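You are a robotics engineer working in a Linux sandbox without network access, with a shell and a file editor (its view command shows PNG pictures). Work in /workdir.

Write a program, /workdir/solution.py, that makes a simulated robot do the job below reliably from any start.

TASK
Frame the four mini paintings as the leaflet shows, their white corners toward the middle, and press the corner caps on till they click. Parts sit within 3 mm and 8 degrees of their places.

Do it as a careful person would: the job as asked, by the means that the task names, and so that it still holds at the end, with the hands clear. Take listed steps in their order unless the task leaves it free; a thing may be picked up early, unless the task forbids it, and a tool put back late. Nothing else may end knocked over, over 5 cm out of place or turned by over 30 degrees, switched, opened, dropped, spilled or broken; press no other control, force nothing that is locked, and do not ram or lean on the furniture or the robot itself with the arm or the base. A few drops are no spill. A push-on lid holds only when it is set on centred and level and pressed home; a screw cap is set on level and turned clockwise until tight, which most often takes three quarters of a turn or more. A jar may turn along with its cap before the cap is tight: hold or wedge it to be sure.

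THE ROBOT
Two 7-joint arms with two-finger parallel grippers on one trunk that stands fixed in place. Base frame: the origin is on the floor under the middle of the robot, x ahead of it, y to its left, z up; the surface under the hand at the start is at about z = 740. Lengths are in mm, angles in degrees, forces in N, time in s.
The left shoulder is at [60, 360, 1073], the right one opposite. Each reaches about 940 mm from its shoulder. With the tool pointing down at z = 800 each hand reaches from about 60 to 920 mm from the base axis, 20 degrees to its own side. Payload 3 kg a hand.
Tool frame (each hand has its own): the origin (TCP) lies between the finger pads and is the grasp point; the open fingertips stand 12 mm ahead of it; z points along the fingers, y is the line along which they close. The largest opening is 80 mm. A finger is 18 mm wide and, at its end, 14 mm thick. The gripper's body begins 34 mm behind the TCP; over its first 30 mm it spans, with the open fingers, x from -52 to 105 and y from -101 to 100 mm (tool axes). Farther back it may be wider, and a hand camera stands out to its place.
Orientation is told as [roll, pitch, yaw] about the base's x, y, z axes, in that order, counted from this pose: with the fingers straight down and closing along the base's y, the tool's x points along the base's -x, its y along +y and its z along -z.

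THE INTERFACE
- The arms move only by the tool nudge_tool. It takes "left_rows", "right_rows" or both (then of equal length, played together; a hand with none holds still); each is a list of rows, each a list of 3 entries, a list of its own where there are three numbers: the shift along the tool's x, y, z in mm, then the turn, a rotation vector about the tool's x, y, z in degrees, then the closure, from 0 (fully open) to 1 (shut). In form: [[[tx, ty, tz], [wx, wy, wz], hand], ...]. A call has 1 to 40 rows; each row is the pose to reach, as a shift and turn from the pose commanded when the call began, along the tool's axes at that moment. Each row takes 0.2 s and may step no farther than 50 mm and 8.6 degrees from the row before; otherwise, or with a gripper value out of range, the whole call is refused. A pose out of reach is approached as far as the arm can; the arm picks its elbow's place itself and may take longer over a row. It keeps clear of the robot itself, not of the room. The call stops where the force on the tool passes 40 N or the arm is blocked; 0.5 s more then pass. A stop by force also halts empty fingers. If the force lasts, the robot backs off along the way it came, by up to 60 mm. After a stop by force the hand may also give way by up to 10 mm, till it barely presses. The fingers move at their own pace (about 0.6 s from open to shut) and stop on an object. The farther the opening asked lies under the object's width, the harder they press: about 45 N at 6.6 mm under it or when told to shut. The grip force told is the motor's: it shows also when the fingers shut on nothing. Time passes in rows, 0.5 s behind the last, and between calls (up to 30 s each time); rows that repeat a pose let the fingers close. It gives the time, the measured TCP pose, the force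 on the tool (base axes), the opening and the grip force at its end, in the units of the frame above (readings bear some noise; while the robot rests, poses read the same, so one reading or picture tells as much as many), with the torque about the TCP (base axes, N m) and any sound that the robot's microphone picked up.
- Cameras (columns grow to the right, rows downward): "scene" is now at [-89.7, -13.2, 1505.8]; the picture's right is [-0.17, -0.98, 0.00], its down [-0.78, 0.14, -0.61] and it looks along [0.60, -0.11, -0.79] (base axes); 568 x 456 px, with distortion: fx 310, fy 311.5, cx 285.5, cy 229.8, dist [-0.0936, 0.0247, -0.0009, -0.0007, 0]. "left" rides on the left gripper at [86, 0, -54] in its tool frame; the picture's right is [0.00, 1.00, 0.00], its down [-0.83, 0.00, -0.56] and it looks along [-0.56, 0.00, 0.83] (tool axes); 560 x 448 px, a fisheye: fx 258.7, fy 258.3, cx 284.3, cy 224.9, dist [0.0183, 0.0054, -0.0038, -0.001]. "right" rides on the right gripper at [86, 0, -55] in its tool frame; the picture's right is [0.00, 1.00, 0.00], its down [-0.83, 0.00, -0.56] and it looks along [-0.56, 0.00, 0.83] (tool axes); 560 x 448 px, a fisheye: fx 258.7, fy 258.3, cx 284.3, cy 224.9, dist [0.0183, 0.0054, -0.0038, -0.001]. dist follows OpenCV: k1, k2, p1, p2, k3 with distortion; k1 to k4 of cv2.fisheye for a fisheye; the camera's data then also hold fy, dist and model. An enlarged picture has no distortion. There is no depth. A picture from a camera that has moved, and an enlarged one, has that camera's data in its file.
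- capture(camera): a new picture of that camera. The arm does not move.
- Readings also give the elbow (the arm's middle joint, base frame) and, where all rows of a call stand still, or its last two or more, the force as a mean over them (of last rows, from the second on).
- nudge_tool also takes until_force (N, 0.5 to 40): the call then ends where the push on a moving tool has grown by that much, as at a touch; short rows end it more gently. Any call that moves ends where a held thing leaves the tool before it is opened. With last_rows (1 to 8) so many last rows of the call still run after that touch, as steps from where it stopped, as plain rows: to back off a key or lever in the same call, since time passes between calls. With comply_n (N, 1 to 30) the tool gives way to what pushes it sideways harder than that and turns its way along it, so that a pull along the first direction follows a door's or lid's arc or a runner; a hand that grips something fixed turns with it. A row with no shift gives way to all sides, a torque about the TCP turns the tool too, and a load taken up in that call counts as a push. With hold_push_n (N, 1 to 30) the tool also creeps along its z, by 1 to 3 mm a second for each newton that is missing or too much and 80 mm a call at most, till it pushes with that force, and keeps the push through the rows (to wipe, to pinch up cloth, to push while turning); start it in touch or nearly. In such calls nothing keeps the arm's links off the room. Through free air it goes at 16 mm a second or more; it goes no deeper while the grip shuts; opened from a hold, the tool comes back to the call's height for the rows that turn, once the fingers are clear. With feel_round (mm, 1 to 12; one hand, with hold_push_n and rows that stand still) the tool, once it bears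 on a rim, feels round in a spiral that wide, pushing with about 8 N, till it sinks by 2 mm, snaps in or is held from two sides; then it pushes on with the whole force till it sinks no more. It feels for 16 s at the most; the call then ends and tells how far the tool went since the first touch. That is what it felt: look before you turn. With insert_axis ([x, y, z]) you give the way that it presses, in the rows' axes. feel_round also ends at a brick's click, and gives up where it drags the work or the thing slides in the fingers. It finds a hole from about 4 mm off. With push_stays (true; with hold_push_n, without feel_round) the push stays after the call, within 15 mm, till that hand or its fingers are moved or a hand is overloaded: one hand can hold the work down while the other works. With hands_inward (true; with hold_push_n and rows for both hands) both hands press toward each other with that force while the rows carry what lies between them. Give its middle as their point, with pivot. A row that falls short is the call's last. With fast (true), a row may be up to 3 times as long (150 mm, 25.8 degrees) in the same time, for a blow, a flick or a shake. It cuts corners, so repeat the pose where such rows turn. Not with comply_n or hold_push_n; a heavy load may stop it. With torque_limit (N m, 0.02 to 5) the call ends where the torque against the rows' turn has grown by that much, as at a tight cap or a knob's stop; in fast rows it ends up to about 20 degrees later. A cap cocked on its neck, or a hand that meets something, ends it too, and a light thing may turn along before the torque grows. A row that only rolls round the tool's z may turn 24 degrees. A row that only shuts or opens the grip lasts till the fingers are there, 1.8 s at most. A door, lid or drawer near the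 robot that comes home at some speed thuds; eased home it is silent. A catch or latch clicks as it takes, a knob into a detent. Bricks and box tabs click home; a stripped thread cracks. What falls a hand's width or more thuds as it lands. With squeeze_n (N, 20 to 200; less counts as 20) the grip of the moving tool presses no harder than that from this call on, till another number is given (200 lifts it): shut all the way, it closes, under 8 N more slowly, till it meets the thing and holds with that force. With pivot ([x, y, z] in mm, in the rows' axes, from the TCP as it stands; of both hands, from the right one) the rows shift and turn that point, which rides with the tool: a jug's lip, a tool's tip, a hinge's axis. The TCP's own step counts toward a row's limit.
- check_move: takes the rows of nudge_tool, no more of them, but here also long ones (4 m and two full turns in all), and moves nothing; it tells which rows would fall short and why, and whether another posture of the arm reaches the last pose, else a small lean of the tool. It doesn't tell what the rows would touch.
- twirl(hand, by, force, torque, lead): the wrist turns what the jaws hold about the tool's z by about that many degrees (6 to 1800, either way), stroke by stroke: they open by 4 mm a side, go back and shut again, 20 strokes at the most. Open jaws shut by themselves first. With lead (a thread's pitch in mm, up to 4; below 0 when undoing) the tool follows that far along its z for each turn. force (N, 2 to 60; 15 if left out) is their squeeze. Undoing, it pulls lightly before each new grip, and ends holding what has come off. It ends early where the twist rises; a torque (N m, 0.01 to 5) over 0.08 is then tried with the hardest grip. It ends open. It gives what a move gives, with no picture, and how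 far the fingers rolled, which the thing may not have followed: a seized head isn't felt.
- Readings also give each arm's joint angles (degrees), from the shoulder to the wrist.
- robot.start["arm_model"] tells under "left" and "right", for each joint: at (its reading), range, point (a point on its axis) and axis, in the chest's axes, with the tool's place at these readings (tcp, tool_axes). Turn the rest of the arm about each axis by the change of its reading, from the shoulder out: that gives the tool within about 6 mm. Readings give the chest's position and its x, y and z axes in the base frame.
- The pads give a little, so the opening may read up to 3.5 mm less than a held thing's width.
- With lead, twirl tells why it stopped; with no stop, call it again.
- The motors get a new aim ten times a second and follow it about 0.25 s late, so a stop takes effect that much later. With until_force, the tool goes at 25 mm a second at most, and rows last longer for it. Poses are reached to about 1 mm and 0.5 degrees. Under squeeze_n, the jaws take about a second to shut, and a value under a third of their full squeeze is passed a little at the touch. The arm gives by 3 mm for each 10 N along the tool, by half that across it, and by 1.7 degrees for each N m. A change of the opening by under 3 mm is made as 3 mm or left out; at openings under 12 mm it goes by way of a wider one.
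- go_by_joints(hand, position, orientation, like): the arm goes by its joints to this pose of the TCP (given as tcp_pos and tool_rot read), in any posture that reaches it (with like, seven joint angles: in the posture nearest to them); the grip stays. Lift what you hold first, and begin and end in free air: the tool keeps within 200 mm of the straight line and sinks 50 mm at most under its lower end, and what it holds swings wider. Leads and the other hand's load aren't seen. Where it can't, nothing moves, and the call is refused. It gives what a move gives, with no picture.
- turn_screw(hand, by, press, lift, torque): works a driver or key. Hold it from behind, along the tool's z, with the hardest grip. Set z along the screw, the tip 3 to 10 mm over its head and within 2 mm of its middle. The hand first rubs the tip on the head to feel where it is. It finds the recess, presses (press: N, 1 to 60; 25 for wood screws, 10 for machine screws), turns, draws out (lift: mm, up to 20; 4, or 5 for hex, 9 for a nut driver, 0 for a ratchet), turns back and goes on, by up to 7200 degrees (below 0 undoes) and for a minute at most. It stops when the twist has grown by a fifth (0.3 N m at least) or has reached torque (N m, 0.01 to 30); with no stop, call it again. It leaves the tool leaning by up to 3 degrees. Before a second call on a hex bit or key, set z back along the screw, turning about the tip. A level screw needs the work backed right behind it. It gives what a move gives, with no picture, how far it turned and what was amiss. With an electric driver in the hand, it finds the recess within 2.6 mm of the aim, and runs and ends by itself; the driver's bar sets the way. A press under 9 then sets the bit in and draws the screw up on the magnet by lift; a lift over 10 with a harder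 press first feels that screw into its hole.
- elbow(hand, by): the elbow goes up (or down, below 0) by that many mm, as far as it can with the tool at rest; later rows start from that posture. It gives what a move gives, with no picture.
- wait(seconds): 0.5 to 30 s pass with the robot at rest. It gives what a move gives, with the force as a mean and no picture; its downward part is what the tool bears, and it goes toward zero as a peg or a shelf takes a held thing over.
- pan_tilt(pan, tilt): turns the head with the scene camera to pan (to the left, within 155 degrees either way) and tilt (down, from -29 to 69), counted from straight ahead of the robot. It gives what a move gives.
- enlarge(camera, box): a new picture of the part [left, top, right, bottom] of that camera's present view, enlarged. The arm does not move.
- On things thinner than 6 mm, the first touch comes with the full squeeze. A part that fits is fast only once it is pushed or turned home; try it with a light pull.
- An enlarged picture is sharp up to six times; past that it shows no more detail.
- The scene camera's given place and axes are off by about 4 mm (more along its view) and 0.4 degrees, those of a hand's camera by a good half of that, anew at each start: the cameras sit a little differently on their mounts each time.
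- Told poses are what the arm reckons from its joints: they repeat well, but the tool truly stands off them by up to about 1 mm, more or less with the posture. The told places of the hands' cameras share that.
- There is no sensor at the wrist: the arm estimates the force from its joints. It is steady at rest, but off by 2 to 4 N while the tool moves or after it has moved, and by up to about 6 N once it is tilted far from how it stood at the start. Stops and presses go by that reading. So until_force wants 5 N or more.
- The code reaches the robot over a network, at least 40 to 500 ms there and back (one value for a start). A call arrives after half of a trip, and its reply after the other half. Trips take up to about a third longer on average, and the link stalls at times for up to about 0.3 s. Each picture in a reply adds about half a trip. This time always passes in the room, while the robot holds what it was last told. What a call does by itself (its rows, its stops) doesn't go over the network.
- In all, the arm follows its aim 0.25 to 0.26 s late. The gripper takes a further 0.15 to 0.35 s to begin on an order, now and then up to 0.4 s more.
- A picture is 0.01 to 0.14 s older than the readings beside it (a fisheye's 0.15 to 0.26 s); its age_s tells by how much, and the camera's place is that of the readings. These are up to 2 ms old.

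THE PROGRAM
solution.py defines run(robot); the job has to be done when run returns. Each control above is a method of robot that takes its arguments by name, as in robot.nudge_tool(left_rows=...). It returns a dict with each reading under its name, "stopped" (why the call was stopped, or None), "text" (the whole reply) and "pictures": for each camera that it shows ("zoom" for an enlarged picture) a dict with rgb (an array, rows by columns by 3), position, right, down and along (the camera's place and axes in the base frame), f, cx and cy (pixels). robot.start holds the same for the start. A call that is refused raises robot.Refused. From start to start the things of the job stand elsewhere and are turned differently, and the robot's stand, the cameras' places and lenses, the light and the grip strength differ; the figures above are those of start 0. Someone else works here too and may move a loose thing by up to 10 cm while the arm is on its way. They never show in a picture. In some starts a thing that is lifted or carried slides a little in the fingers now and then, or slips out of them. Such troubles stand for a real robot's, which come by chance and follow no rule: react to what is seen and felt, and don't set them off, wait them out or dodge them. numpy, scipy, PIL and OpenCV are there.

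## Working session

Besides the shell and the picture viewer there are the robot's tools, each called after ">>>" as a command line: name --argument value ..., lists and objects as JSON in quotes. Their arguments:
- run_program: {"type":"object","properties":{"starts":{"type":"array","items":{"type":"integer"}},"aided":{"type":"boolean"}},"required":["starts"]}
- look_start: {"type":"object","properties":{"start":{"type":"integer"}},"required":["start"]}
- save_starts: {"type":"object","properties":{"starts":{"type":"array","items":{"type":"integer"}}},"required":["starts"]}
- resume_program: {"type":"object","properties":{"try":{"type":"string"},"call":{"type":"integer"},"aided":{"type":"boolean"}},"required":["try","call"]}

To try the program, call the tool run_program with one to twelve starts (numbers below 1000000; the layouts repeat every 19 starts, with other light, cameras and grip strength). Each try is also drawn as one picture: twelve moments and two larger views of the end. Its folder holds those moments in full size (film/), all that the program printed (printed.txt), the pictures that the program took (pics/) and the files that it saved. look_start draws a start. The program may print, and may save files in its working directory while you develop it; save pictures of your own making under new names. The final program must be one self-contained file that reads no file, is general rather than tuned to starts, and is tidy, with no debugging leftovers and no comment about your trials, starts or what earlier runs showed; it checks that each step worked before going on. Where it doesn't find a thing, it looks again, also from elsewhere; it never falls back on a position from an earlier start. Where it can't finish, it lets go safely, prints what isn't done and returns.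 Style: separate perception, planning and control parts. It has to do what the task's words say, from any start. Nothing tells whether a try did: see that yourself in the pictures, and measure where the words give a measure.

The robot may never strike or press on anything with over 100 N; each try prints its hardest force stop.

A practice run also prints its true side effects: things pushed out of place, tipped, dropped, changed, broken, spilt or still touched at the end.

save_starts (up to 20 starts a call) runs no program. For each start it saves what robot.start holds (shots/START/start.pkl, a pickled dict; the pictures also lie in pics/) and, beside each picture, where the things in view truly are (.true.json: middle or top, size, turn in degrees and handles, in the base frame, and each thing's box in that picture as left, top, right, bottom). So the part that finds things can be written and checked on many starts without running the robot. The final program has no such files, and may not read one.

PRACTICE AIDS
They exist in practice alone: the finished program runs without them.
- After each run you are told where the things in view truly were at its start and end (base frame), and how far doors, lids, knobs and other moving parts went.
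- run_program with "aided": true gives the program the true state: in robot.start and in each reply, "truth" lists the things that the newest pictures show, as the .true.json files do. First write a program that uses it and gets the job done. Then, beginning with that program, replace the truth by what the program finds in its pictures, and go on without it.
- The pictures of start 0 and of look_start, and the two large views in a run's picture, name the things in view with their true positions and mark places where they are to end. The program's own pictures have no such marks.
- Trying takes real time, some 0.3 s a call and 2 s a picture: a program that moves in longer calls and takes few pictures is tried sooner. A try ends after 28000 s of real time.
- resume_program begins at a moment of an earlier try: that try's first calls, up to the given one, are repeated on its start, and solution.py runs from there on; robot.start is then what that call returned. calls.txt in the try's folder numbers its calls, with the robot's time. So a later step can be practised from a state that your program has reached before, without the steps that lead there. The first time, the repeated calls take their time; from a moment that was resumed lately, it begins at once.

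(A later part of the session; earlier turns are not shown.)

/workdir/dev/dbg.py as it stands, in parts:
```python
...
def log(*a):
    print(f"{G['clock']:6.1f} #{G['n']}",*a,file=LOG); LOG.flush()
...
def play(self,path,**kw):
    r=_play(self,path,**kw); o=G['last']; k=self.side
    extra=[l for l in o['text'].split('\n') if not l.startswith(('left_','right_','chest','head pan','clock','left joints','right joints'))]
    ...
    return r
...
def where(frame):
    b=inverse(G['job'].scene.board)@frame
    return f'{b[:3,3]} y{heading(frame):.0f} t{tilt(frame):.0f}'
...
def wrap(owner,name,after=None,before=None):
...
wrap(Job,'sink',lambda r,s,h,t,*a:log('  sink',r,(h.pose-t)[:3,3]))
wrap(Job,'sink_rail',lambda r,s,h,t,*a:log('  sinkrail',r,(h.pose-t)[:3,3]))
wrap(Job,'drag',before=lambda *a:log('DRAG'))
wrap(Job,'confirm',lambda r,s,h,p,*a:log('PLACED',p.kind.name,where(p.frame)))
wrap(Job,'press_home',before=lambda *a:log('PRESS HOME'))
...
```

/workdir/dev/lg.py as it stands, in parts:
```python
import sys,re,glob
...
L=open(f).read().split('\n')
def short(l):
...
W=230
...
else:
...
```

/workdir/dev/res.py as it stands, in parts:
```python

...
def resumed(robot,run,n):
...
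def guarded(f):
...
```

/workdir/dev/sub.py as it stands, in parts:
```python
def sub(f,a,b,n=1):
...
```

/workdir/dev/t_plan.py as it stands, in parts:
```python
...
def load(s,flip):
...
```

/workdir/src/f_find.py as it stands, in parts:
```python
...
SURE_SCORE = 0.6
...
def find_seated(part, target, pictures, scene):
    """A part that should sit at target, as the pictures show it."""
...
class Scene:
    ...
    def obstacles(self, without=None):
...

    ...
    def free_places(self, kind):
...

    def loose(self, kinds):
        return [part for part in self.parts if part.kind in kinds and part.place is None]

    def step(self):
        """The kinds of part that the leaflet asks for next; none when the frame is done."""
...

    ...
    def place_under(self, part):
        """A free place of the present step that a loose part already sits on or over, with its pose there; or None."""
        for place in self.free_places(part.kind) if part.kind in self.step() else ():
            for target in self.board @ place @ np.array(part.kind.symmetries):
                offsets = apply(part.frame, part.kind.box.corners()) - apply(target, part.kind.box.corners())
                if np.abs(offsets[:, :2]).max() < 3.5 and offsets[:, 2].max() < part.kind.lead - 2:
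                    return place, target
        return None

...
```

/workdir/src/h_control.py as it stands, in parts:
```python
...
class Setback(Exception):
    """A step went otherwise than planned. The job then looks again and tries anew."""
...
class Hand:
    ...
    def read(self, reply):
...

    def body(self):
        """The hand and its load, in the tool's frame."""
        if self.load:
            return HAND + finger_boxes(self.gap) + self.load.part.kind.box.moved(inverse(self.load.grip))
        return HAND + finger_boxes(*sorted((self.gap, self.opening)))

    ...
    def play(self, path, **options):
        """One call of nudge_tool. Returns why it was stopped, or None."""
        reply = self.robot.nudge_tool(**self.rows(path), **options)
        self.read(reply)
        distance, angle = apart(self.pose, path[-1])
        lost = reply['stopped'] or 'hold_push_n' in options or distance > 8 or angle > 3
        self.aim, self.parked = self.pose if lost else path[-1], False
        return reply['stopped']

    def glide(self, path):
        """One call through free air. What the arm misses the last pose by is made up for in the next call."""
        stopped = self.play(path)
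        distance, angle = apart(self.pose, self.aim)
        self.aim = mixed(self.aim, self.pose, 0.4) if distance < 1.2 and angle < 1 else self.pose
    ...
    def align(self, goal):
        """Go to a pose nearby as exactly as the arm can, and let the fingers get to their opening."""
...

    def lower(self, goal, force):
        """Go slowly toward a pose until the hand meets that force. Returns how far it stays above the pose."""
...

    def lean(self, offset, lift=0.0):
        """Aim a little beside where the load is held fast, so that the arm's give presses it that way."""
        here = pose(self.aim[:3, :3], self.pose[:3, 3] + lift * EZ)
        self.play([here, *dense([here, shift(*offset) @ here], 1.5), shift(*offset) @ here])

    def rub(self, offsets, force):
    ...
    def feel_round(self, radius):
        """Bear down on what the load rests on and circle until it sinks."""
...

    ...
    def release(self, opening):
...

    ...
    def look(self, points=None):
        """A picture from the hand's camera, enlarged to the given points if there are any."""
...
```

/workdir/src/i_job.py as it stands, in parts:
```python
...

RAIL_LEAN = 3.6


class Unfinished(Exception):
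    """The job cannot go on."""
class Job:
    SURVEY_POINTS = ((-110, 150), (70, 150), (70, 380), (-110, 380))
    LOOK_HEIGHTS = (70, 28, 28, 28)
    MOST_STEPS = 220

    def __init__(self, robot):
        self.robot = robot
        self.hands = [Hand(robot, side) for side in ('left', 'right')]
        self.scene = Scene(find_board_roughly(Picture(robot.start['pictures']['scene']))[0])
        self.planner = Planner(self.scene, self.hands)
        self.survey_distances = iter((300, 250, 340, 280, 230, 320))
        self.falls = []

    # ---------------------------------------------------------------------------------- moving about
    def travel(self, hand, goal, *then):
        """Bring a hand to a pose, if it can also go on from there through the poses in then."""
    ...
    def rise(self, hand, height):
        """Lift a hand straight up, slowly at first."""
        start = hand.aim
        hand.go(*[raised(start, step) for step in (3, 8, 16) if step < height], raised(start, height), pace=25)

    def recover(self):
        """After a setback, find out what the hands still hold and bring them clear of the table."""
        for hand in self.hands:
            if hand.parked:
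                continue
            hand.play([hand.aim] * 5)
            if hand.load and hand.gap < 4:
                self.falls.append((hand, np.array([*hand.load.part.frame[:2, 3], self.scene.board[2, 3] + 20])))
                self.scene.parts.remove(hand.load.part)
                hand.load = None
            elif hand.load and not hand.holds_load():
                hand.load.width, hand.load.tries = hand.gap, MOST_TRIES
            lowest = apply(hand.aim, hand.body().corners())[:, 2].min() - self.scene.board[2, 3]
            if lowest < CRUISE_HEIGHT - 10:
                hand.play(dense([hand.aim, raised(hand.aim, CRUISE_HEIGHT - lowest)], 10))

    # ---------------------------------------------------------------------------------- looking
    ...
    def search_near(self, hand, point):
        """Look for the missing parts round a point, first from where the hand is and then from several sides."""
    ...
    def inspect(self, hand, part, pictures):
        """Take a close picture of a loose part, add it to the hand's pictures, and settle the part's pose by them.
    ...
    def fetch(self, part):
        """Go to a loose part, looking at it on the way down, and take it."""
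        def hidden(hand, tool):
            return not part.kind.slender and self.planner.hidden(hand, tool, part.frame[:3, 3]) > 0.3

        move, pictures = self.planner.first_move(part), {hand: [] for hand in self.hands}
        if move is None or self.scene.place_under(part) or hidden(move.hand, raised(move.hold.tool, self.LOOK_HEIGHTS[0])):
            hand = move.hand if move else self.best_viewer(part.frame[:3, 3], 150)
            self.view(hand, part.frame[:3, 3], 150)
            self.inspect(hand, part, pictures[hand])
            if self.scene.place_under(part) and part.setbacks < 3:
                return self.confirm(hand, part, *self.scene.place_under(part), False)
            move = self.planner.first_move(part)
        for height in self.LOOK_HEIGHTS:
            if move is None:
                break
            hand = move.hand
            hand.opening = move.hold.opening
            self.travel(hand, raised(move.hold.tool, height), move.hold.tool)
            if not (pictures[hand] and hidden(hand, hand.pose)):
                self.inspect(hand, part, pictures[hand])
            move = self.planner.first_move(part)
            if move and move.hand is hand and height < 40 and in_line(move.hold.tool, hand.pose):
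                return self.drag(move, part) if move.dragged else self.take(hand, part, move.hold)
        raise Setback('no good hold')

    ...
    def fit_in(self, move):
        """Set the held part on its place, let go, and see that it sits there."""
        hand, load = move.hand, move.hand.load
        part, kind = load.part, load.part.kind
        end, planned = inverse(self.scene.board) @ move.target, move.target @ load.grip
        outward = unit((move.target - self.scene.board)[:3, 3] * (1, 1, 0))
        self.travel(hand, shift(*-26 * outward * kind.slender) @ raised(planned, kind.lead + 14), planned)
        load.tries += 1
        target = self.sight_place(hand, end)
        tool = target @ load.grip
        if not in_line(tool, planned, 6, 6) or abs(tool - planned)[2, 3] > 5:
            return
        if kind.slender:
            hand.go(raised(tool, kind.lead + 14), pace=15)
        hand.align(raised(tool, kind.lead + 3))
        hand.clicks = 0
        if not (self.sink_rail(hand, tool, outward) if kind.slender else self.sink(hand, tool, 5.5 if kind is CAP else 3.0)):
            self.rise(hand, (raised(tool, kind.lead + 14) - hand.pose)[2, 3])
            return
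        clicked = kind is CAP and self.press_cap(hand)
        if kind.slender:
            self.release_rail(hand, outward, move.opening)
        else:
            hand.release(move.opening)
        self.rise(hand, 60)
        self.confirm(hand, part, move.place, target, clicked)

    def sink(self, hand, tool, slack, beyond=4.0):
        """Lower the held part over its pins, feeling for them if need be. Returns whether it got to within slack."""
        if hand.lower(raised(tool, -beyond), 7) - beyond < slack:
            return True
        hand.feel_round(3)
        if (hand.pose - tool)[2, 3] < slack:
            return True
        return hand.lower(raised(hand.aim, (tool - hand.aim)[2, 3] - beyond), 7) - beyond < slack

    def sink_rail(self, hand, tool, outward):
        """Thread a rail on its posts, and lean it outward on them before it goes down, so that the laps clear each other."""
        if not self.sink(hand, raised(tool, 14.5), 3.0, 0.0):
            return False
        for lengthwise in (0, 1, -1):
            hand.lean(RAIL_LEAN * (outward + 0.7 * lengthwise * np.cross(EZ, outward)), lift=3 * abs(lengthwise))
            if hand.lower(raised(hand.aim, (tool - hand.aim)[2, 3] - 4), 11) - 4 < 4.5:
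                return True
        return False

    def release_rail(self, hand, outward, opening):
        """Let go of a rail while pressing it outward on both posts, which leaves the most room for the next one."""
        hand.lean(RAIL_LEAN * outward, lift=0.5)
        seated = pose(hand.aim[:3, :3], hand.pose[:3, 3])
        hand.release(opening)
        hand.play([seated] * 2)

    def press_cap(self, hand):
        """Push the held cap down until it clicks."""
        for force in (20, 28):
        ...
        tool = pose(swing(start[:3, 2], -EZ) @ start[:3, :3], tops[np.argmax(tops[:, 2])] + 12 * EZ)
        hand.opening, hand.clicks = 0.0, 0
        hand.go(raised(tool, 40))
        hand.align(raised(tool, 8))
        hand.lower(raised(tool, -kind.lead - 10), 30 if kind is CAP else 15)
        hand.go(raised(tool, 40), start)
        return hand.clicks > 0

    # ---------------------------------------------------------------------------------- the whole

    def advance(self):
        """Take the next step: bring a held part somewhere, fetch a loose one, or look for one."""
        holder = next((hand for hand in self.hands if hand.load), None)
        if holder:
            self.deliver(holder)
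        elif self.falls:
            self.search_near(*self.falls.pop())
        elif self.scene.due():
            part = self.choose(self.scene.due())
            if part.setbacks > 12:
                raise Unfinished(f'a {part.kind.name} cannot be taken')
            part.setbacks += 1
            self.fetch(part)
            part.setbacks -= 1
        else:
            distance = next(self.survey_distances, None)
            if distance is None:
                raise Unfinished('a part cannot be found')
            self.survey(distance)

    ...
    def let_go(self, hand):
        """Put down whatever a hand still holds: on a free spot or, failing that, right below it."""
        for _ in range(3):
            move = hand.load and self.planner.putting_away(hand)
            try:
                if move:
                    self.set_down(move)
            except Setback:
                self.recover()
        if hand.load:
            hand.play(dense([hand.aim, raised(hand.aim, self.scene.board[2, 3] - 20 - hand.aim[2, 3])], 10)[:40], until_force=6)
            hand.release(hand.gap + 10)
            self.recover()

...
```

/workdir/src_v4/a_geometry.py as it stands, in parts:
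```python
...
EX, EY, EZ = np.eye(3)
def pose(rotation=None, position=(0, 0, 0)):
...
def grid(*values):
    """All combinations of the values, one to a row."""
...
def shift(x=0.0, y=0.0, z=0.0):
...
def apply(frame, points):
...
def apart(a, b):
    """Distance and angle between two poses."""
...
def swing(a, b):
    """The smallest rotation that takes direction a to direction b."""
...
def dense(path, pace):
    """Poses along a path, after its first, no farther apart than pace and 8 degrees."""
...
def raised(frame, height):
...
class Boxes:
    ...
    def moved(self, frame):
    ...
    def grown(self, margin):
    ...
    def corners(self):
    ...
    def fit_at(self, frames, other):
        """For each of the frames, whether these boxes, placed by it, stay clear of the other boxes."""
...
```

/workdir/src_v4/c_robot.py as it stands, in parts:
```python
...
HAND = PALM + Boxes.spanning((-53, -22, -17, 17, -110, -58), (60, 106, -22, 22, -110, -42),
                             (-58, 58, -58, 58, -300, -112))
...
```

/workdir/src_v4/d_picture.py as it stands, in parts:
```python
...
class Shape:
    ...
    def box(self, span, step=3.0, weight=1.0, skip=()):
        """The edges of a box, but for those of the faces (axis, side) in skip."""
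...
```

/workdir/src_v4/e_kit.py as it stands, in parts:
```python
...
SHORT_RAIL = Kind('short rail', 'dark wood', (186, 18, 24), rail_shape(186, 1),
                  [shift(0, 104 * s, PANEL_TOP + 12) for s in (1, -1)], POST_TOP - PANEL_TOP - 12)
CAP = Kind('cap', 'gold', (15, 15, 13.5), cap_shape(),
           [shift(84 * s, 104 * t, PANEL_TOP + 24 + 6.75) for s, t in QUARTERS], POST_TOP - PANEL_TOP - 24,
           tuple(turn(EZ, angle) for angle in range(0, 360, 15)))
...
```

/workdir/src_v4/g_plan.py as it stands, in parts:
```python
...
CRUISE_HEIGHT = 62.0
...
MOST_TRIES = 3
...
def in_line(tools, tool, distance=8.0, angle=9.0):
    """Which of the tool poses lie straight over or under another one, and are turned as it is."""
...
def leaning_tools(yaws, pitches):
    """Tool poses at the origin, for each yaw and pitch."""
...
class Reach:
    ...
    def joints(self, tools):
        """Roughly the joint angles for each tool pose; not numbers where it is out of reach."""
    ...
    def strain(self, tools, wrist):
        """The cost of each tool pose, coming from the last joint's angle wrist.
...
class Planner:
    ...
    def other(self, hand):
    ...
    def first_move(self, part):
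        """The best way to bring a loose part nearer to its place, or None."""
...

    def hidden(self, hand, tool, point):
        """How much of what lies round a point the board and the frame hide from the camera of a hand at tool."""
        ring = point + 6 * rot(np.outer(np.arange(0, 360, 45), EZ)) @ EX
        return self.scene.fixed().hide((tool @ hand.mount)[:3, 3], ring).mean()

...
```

```bash
cd /workdir && python3 dev/lg.py 015_start42 "snap|PLACED cap|PRESS|SETBACK" | tail -14 | cut -c1-200; python3 dev/lg.py 015_start42 645 668 | sed 's/q \[[^]]*\]//' | cut -c1-170; cat src/a_geometry.py | sed -n 1,14p; cat dev/drop.py
```

```text
 407.5 #266 SETBACK the part has slipped ['fit_in', 'travel', 'follow_route', 'go', 'check_load']
 544.3 #354 SETBACK the part has slipped ['fit_in', 'travel', 'follow_route', 'go', 'check_load']
 556.6 #365 SETBACK the part is not where it was ['assemble', 'advance', 'fetch', 'inspect']
 635.5 #419 PRESS HOME
 879.7 #594 r n 3 to [366.6 74.7 813.2] err [-0.5 -0.1 -6.4] 0.1 F [0.5, -0.5, 0.1] gap 14.0 q [38 26 15 130 -14 26 65] {'hold_push_n': 10, 'feel_round': 3} S3 it sank an
 882.9 #597 PLACED cap [-84. 104. 39.8] y-0 t0
 905.8 #613 SETBACK the part has slipped ['fit_in', 'travel', 'follow_route', 'go', 'check_load']
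 930.1 #631 SETBACK the part has slipped ['fit_in', 'travel', 'follow_route', 'go', 'check_load']
 968.2 #658 PLACED cap [84. 104. 39.8] y-0 t0
1008.3 #683 l n 6 to [367.8 -133.8 792.6] err [0.1 -0.1 10.6] 0.1 F [-0.4, 0.8, 1.2] gap 14.0 q [48 31 9 120 -9 30 64] uf20 S6 TOUCH heard: snap
1011.7 #686 PLACED cap [-84. -104. 39.8] y0 t0
1116.9 #745 SETBACK the part has slipped ['fit_in', 'travel', 'follow_route', 'go', 'check_load']
1147.2 #769 r n 6 to [535.3 -133.8 791.8] err [0.8 0.2 11.7] 0.2 F [0.2, -0.2, 0.0] gap 14.0 q [40 25 -13 131 13 26 16] uf20 S6 TOUCH heard: snap
1150.7 #772 PLACED cap [84. -104. 39.8] y0 t0
 951.3 #645 r n 5 to [451.5 103.4 803.4] err [0.3 -0.3 0.1] 0.1 F [0.2, 1.6, -0.7] gap 14.3  
 951.3 #645 next r c0.2 p5 r0 w15/15 g[0.9 0. 9.3] fit [84. 104. 39.7] y90 t0
 953.6 #647 r n 6 to [535.4 72.5 827.7] err [0. -0.2 0.3] 0.3 F [-0.2, 0.9, -0.8] gap 14.3  
 953.6 #649 grip 0.56 slid [-1.3 -0.1 -0.7] [0. -0.1 0.] | true corner cap d[0.5 4.7 -1.7] y170.0 t75
 953.6 #649 post 0.43 [-0.2 2.1 -0.] 
 953.6 #649 sight board [-0.7 -1.9 0.2] target [-0.8 -2.2 0.7] sup 0.66 
 955.9 #650 r n 2 to [534.6 69. 816.9] err [-0.7 -0. -0.2] 0.2 F [0.7, 1.0, -0.6] gap 14.3  
 957.1 #651 r n 2 to [534.6 69. 816.9] err [0.3 -0. -0.4] 0.2 F [0.2, 1.0, -0.5] gap 14.3  
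 958.3 #652 r n 2 to [534.6 69. 816.9] err [0.3 -0. -0.2] 0.2 F [0.2, 1.1, -0.5] gap 14.3  
 960.6 #653 r n 6 to [534.6 69. 801.9] err [0.8 0.7 3.8] 0.4 F [0.5, 0.9, -0.3] gap 14.0  uf7 S6 TOUCH 
 960.6 #653 sink True [0.8 0.7 -0.2]
 962.7 #654 r n 6 to [535.4 69.7 791.7] err [0. -1.2 12.2] 0.0 F [-0.8, 1.2, 1.4] gap 14.0  uf20 S6 TOUCH 
 964.9 #655 r n 6 to [535.4 68.5 789.9] err [0.5 0.4 13.8] 0.1 F [0.0, -0.2, 0.5] gap 14.0  uf28 S6 TOUCH 
 966.2 #656 r n 1 to [535.9 68.9 803.7] err [-0.7 0.3 0.] 0.1 F [1.7, -0.4, 1.9] gap 27.0  
 968.2 #657 r n 6 to [535.6 69. 863.7] err [-0.8 0.2 -0.5] 0.1 F [0.4, 0.7, -0.3] gap 27.0  
 968.2 #658 seated 0.48 [0.6 -0.1 -2.9] [-0.6 1.6 -0.]  | true corner cap d[0.3 4.3 -3.7] y179.0 t88
 968.2 #658 PLACED cap [84. 104. 39.8] y-0 t0
 968.2 #658 FETCH cap [-138.4 -109.7 6.7] y-0 t0
 968.2 #658 first l c1.8 p-0 r0 w15/35 g[-0. 0. 7.7] fit [-84. -104. 39.8] y180 t0
 974.3 #660 r n 20 to [600. -544.1 1077.] err [-4.4 -0.5 -0.7] 0.1 F [1.0, 0.8, -1.5] gap 27.0  
 975.5 #661 r n 2 to [600. -544.1 1077.] err [-0.2 0.4 -0.4] 0.1 F [0.0, 0.9, -0.8] gap 27.0  
 981.5 #663 l n 23 to [312.1 -143.7 841.4] err [-0.4 0.1 0.7] 0.2 F [-0.2, -1.9, -0.3] gap 35.4  
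 981.5 #664 anchor [0.2 2.9 0.1]
 981.5 #665 examine 0.82 [-137.6 -109.9 6.9] y0 t0 moved [0.8 -0.2 0.1]  | true corner cap d[1.1 -1. -1.1] y-109.0 t0
 981.5 #665 first l c0.6 p-0 r0 w15/35 g[-0. 0. 7.7] fit [-84. -104. 39.8] y180 t0
 984.7 #667 l n 2 to [313.1 -141. 799.7] err [0.8 -0.3 0.6] 0.3 F [-0.8, -1.1, 0.3] gap 35.4  
 984.7 #668 examine 0.79 [-138. -109.6 7.7] y0 t0 moved [-0.4 0.3 0.8]  | true corner cap d[0.7 -0.8 -0.3] y-109.0 t0
 984.7 #668 first l c0.6 p-0 r0 w15/35 g[-0. 0. 7.7] fit [-84. -104. 39.8] y180 t0
import itertools
from dataclasses import dataclass
from functools import cache, cached_property

import cv2
import numpy as np
from scipy.spatial.transform import Rotation

# ======================================================================================
# Geometry. Poses are 4 x 4 matrices, lengths mm, angles degrees.
# ======================================================================================

EX, EY, EZ = np.eye(3)


_play2=Hand.play
DROP=dict(rng=None,p=0.3,armed=None)
_grip=Hand.grip
def grip(self,load):
    r=_grip(self,load)
    if DROP['rng'] is None: DROP['rng']=np.random.default_rng(int(abs(self.lens['f'])*1000+abs(self.robot.start['left_tcp_pos'][0])*10))
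    DROP['armed']=DROP['rng'].random() if r and DROP['rng'].random()<DROP['p'] else None
    return r
Hand.grip=grip
def play2(self,path,**kw):
    if self.load and DROP['armed'] is not None and not kw and len(path)>=7 and apart(self.aim,path[-1])[0]>80:
        way=np.array([p[:2,3] for p in path]); far=np.linalg.norm(way-self.aim[:2,3],axis=1)
        k=int(np.argmax(far>=(0.25+0.7*DROP['armed'])*far.max())); DROP['armed']=None; k=max(k-2,0)
        path=path[:k+3]; rows=self.rows(path)
        for row in rows[self.side+'_rows'][k:]: row[2]=1-min(80,self.load.width+12)/80
        self.read(self.robot.nudge_tool(**rows)); self.aim=self.pose
        log('DROPPED',self.load.part.kind.name,where(self.load.part.frame))
        _play2(self,[self.aim]); return 'S11 the held thing left the tool'
    return _play2(self,path,**kw)
Hand.play=play2
```

```bash
cd /workdir && cat > /tmp/e2.py <<'E'
exec(open('/workdir/dev/sub.py').read())
sub('H','''        distance, angle = apart(self.pose, path[-1])
        lost = reply['stopped'] or 'hold_push_n' in options or distance > 8 or angle > 3
        self.aim, self.parked = self.pose if lost else path[-1], False
        return reply['stopped']

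    def glide(self, path):
        """One call through free air. What the arm misses the last pose by is made up for in the next call."""
        stopped = self.play(path)
''','''        self.aim = self.pose if reply['stopped'] or 'hold_push_n' in options else path[-1]
        self.parked = False
        return reply['stopped']

    def glide(self, path, **options):
        """One call through free air. What the arm misses the last pose by is made up for in the next call."""
        stopped = self.play(path, **options)
''')
sub('H','''    def body(self):''','''    def here(self):
        """The aim that would leave the tool where it is, without pressing on anything."""
        return pose(self.aim[:3, :3], self.pose[:3, 3])

    def body(self):''')
sub('H','''    def lean(self, offset, lift=0.0):
        """Aim a little beside where the load is held fast, so that the arm's give presses it that way."""
        here = pose(self.aim[:3, :3], self.pose[:3, 3] + lift * EZ)
        self.play([here, *dense([here, shift(*offset) @ here], 1.5), shift(*offset) @ here])
''','''    def press(self, depth, force):
        """Push straight down with a force, or as hard as aiming that much deeper does."""
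        self.play(dense([self.here(), raised(self.here(), -depth)], 2.5), until_force=force)

    def lean(self, way):
        """Aim a few millimetres beside where the load is held fast, so that the arm's give presses it that way."""
        self.play([shift(*step * way) @ self.here() for step in (0, 1.2, 2.4, 3.6, 3.6)])
''')
sub('J','''RAIL_LEAN = 3.6


''','')
sub('J','''    MOST_STEPS = 220
''','''    SPREAD_STROKE = (20, 40, 58, 63, 66, 68, 69.3, 69.3, 69.3, 67, 63, 50, 25, 0)
    MOST_STEPS = 120
''')
sub('J','''        self.falls = []
''','''        self.falls, self.tight_places = [], []
''')
sub('J','''        start = hand.aim
        hand.go(*[raised(start, step)''','''        start = hand.here()
        hand.go(*[raised(start, step)''')
sub('J','''            hand.play([hand.aim] * 5)
''','''            hand.glide([hand.here()] * 5)
''')
sub('J','''                hand.play(dense([hand.aim, raised(hand.aim, CRUISE_HEIGHT - lowest)], 10))
''','''                hand.glide(dense([hand.aim, raised(hand.aim, CRUISE_HEIGHT - lowest)], 10))
''')
sub('J','''            hand.play(dense([hand.aim, raised(hand.aim, self.scene.board[2, 3] - 20 - hand.aim[2, 3])], 10)[:40], until_force=6)
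''','''            floor = raised(hand.aim, (self.scene.board - hand.aim)[2, 3] - 20)
            hand.glide(dense([hand.aim, floor], 10)[:40], until_force=6)
''')
s=open('/workdir/src/i_job.py').read()
a=s.index('        hand.clicks = 0\n        if not (self.sink_rail'); b=s.index('    # ---------------------------------------------------------------------------------- the whole')
s=s[:a]+'''        hand.clicks = 0
        if kind.slender:
            sunk = self.sink_rail(hand, move.place, tool, outward)
        else:
            sunk = self.sink(hand, tool, 5.5 if kind is CAP else 3.0) or hand.clicks
        if not sunk:
            return self.rise(hand, (raised(tool, kind.lead + 14) - hand.pose)[2, 3])
        target = shift(*(hand.pose - tool)[:2, 3]) @ target
        if kind is CAP:
            self.press_cap(hand)
        if kind.slender:
            self.release_rail(hand, outward, move.opening)
        else:
            hand.release(move.opening)
        if kind is CAP and hand.clicks:
            self.scene.seat(part, move.place)
        self.rise(hand, 60)
        if part.place is None:
            self.confirm(hand, part, move.place, target)

    def sink(self, hand, tool, slack, beyond=4.0):
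        """Lower the held part over its pins, feeling for them if need be. Returns whether it got to within slack."""
        if hand.lower(raised(tool, -beyond), 7) - beyond < slack:
            return True
        hand.feel_round(3)
        if (hand.pose - tool)[2, 3] < slack:
            return True
        return hand.lower(raised(hand.aim, (tool - hand.aim)[2, 3] - beyond), 7) - beyond < slack

    def sink_rail(self, hand, place, tool, outward):
        """Thread a rail on its posts, and lean it outward on them as it goes down, so that the laps clear each other.

        A short rail that still stops on the long ones is put aside until their ends have been spread.
        """
        if not self.sink(hand, raised(tool, 14.5), 3.0, 0.0):
            return False
        hand.lean(outward)
        hand.lower(raised(hand.aim, (tool - hand.aim)[2, 3] - 4), 11)
        sunk = (hand.pose - tool)[2, 3] < 4.5
        if not sunk and hand.load.part.kind is SHORT_RAIL:
            hand.load.tries = MOST_TRIES
            self.tight_places.append(place)
        return sunk

    def release_rail(self, hand, outward, opening):
        """Let go of a rail while it leans outward on both posts, and then bring both fingers clear of it."""
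        hand.lean(outward)
        middle = hand.here()
        hand.release(opening)
        hand.align(middle)

    def spread(self, place):
        """Push the long rails' ends outward with the shut fingers, to make room for a short rail at a place."""
        hand, tool = self.planner.spreading(place, max(self.SPREAD_STROKE))
        hand.opening = 0.0
        self.travel(hand, raised(tool, 45), tool)
        hand.align(raised(tool, 28))
        if hand.lower(tool, 8) < 3:
            hand.glide([tool @ shift(side * step) for side in (1, -1) for step in self.SPREAD_STROKE])
        self.rise(hand, 45)

    def press_cap(self, hand):
        """Push the held cap down until it has clicked."""
        hand.press(14, 20)
        if not hand.clicks:
            hand.press(22, 30)

    def confirm(self, hand, part, place, target):
        """See whether a part that was let go sits on its place. It is pressed if it stands proud or has yet to click."""
        kind = part.kind
        for pressed in (False, True):
            pictures = [hand.look(kind.box.grown(10).moved(target).corners())] + [hand.look() for _ in range(kind.slender)]
            seen = find_seated(part, target, pictures, self.scene)
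            proud = (apply(seen.frame, kind.box.corners()) - apply(target, kind.box.corners()))[:, 2].max()
            there = seen.score > (SURE_SCORE if kind is CAP else 0.45) and in_line(seen.frame, target, 3.5, 30)
            if there and (pressed and abs(proud) < 1.5 if kind is CAP else proud < 2.8):
                return self.scene.seat(part, place)
            if pressed or not there:
                break
            if self.press_home(hand, seen) and kind is CAP:
                return self.scene.seat(part, place)
        part.frame = seen.frame
        raise Setback('the part does not sit on its place')

    def press_home(self, hand, part):
        """Press twice on the highest part of a part's top with the shut fingers. Returns whether it clicked."""
        start, kind = hand.aim, part.kind
        tops = apply(part.frame, grid([-0.5, 0.5] if kind.slender else [0], [0], [1]) * kind.half)
        tool = pose(swing(start[:3, 2], -EZ) @ start[:3, :3], tops[np.argmax(tops[:, 2])] + 12 * EZ)
        hand.opening, hand.clicks = 0.0, 0
        hand.go(raised(tool, 40))
        hand.align(raised(tool, 8))
        for depth in (kind.lead + 24, 20):
            hand.press(depth, 30 if kind is CAP else 15)
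        hand.go(raised(tool, 40), start)
        return hand.clicks > 0

'''+s[b:]
open('/workdir/src/i_job.py','w').write(s)
sub('J','''            self.search_near(*self.falls.pop())
''','''            self.search_near(*self.falls.pop())
        elif self.tight_places:
            self.spread(self.tight_places.pop())
''')
sub('J','''            if self.scene.place_under(part) and part.setbacks < 3:
                return self.confirm(hand, part, *self.scene.place_under(part), False)
            move = self.planner.first_move(part)
        for height''','''            if self.scene.place_under(part):
                return self.confirm(hand, part, *self.scene.place_under(part))
            move = self.planner.first_move(part)
        for height''')
sub('J','''                self.inspect(hand, part, pictures[hand])
            move = self.planner.first_move(part)
            if move and''','''                self.inspect(hand, part, pictures[hand])
            if self.scene.place_under(part):
                self.rise(hand, 85 - height)
                return self.confirm(hand, part, *self.scene.place_under(part))
            move = self.planner.first_move(part)
            if move and''')
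sub('F','''        """A free place of the present step that a loose part already sits on or over, with its pose there; or None."""
        for place in self.free_places(part.kind) if part.kind in self.step() else ():''','''        """A free place of the present step that a loose part already sits on or over, with its pose there; or None.

        A part that will not go home there counts as loose in the end.
        """
        for place in self.free_places(part.kind) if part.kind in self.step() and part.setbacks < 4 else ():''')
sub('F','''    def loose(self, kinds):''','''    def seat(self, part, place):
        part.frame, part.place = self.board @ place, place

    def loose(self, kinds):''')
sub('P','''    def hidden(self, hand, tool, point):''','''    def spreading(self, place, stroke):
        """The best hand and tool pose for moving the shut fingers along a short rail's place, that far either way."""
        tools = self.scene.board @ raised(place, 4) @ leaning_tools([0, 180], [0])
        clear = np.all([HAND.grown(4).fit_at(tools @ shift(x), self.obstacles()) for x in (-stroke, stroke)], axis=0)
        costs = np.array([hand.reach.strain(tools, hand.joints[6]) + hand.parked + 100 * ~clear for hand in self.hands])
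        i, j = np.unravel_index(np.argmin(costs), costs.shape)
        return self.hands[i], tools[j]

    def hidden(self, hand, tool, point):''')
E
python3 /tmp/e2.py && python3 - <<'E'
s=open('/workdir/dev/dbg.py').read()
s=s.replace("wrap(Job,'confirm',lambda r,s,h,p,*a:log('PLACED',p.kind.name,where(p.frame)))","wrap(Scene,'seat',lambda r,s,p,*a:log('PLACED',p.kind.name,where(p.frame)))\nwrap(Job,'spread',before=lambda *a:log('SPREAD'))\ndef _lim(s):\n    if G['clock']>G.get('limit',1600): raise Unfinished('dev time limit')\nwrap(Job,'advance',before=_lim)")
s=s.replace("wrap(Job,'sink_rail',lambda r,s,h,t,*a:","wrap(Job,'sink_rail',lambda r,s,h,pl,t,*a:")
open('/workdir/dev/dbg.py','w').write(s)
E
cat > dev/x3.py <<'E'

def run(robot):
    job=resumed(robot,'020_start43',360)
    def go():
        while job.scene.step() and G['clock']<1000:
            try: job.advance()
            except Setback: job.recover()
            if not job.scene.free_places(SHORT_RAIL) and len(job.scene.free_places(CAP))<3: break
    guarded(go)
E
./build.sh dev/dbg.py dev/res.py dev/x3.py && python3 -c "import solution" && rm -f log.txt; ls runs/020_start43/p036*; sed -n 355,364p runs/020_start43/calls.txt | cut -c1-150; ls shots
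```

```text
runs/020_start43/p0360_seat.pkl
runs/020_start43/p0360_state.pkl
runs/020_start43/p0364_ex.pkl
runs/020_start43/p0364_exs.pkl
runs/020_start43/p0367_ex.pkl
runs/020_start43/p0367_exs.pkl
355 587.3 s nudge_tool
356 589.1 s nudge_tool
357 590.5 s nudge_tool
358 592.5 s nudge_tool
359 592.9 s enlarge
360 593.5 s capture
361 594.3 s check_move
362 598.8 s nudge_tool
363 599.1 s capture
364 599.7 s enlarge
0
1
10
11
12
13
14
15
16
17
18
2
3
4
42
43
47
5
6
7
8
9
```

```bash
cd /workdir && ls && cat build.sh && cat dev/x3.py && wc -l src/*.py solution.py
```

```text
all_truth.txt
build.sh
data
dev
pics
runs
shots
solution.py
src
src_v1
src_v2
src_v3
src_v4
start0
v
#!/bin/sh
cd /workdir; cat src/a_geometry.py src/c_robot.py src/d_picture.py src/e_kit.py src/f_find.py src/g_plan.py src/h_control.py src/i_job.py "$@" > solution.py

def run(robot):
    job=resumed(robot,'020_start43',360)
    def go():
        while job.scene.step() and G['clock']<1000:
            try: job.advance()
            except Setback: job.recover()
            if not job.scene.free_places(SHORT_RAIL) and len(job.scene.free_places(CAP))<3: break
    guarded(go)
   192 src/a_geometry.py
    85 src/c_robot.py
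   272 src/d_picture.py
   189 src/e_kit.py
   640 src/f_find.py
   437 src/g_plan.py
   182 src/h_control.py
   492 src/i_job.py
  2639 solution.py
  5128 total
```

>>> resume_program --try "020_start43" --call 360 --aided true

```text
start 43: the program ran to its end; ended at 857 s after 163 calls; force stops 0; side effects: none; picture: runs/021_start43/film.png
truly, at the start (base frame, mm): spacer block middle [550.0, 249.0, 768.0], turned 5.0 degrees; teal mini painting middle [526.0, -308.0, 761.0], turned 54.0 degrees; spacer block middle [449.0, -184.0, 768.0], turned 172.0 degrees; pink mini painting middle [711.0, 266.0, 766.0], turned -105.0 degrees; spacer block middle [427.0, 291.0, 768.0], turned 32.0 degrees; blue mini painting middle [719.0, -123.0, 766.0], turned 4.0 degrees; spacer block middle [717.0, -221.0, 768.0], turned -119.0 degrees; gold mini painting middle [615.0, 260.0, 766.0], turned -90.0 degrees; long rail middle [585.0, 340.0, 770.0], turned 0.0 degrees; short rail middle [585.0, -200.0, 770.0], turned 0.0 degrees; long rail middle [583.0, 443.0, 766.0], turned 21.0 degrees; short rail middle [682.0, -322.0, 749.0], turned -176.0 degrees; corner cap middle [475.0, 145.0, 765.0], turned 100.0 degrees; corner cap middle [741.0, 158.0, 765.0], turned 75.0 degrees; corner cap middle [416.0, -62.0, 747.0], turned -23.0 degrees; corner cap middle [441.0, -97.0, 765.0], turned 52.0 degrees
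truly, at the end (base frame, mm): teal mini painting middle [634.0, 113.0, 783.0], turned -90.0 degrees; pink mini painting middle [635.0, 25.0, 783.0], turned -90.0 degrees; blue mini painting middle [566.0, 26.0, 783.0], turned -89.0 degrees; gold mini painting middle [567.0, 113.0, 783.0], turned -91.0 degrees; long rail middle [516.0, 71.0, 779.0], turned -90.0 degrees; short rail middle [601.0, -35.0, 779.0], turned 0.0 degrees; long rail middle [685.0, 69.0, 779.0], turned -90.0 degrees; short rail middle [601.0, 175.0, 779.0], turned 0.0 degrees; corner cap middle [475.0, 145.0, 765.0], turned 100.0 degrees; corner cap middle [517.0, -34.0, 798.0], turned 62.0 degrees; corner cap middle [416.0, -62.0, 747.0], turned -23.0 degrees; corner cap middle [685.0, -34.0, 798.0], turned 67.0 degrees; frame back panel middle [613.0, 70.0, 778.0], turned -90.0 degrees; framing board middle [585.0, 70.0, 752.0], turned -90.0 degrees; floater frame leaflet middle [905.0, -18.0, 873.0], turned -85.0 degrees
```

```bash
cd /workdir && python3 dev/lg.py 021 "SPREAD|SETBACK|PLACED|sinkrail|CRASH"; ls runs/021_start43 | head -50
```

```text
 628.3 #385 sinkrail False [0.8 -0.1 13.]
 639.6 #391 SPREAD
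 687.2 #420 sinkrail True [0.8 -0.8 0.4]
 694.4 #426 PLACED short rail [0. -104. 21.] y-0 t0
 771.9 #468 sinkrail True [0.6 1.8 2.6]
 781.6 #476 PLACED short rail [-0. 104. 21.] y-0 t0
 815.4 #497 PLACED cap [-84. -104. 39.8] y-0 t0
 855.2 #522 PLACED cap [84. -104. 39.7] y0 t0
calls.txt
d0364_ex.jpg
d0367_ex.jpg
d0378_post.jpg
d0378_sight.jpg
d0403_ex.jpg
d0406_ex.jpg
d0415_post.jpg
d0415_sight.jpg
d0426_seat.jpg
d0432_ex.jpg
d0435_ex.jpg
d0461_post.jpg
d0461_sight.jpg
d0476_seat.jpg
d0480_ex.jpg
d0483_ex.jpg
d0493_post.jpg
d0493_sight.jpg
d0502_ex.jpg
d0505_ex.jpg
d0515_post.jpg
d0515_sight.jpg
film
film.png
log.txt
p0360_state.pkl
p0364_ex.pkl
p0364_exs.pkl
p0367_ex.pkl
p0367_exs.pkl
p0377_grip.pkl
p0378_post.pkl
p0399_state.pkl
p0403_ex.pkl
p0403_exs.pkl
p0406_ex.pkl
p0406_exs.pkl
p0414_grip.pkl
p0415_post.pkl
p0426_seat.pkl
p0426_state.pkl
p0432_ex.pkl
p0432_exs.pkl
p0435_ex.pkl
p0435_exs.pkl
p0460_grip.pkl
p0461_post.pkl
p0476_seat.pkl
p0476_state.pkl
```

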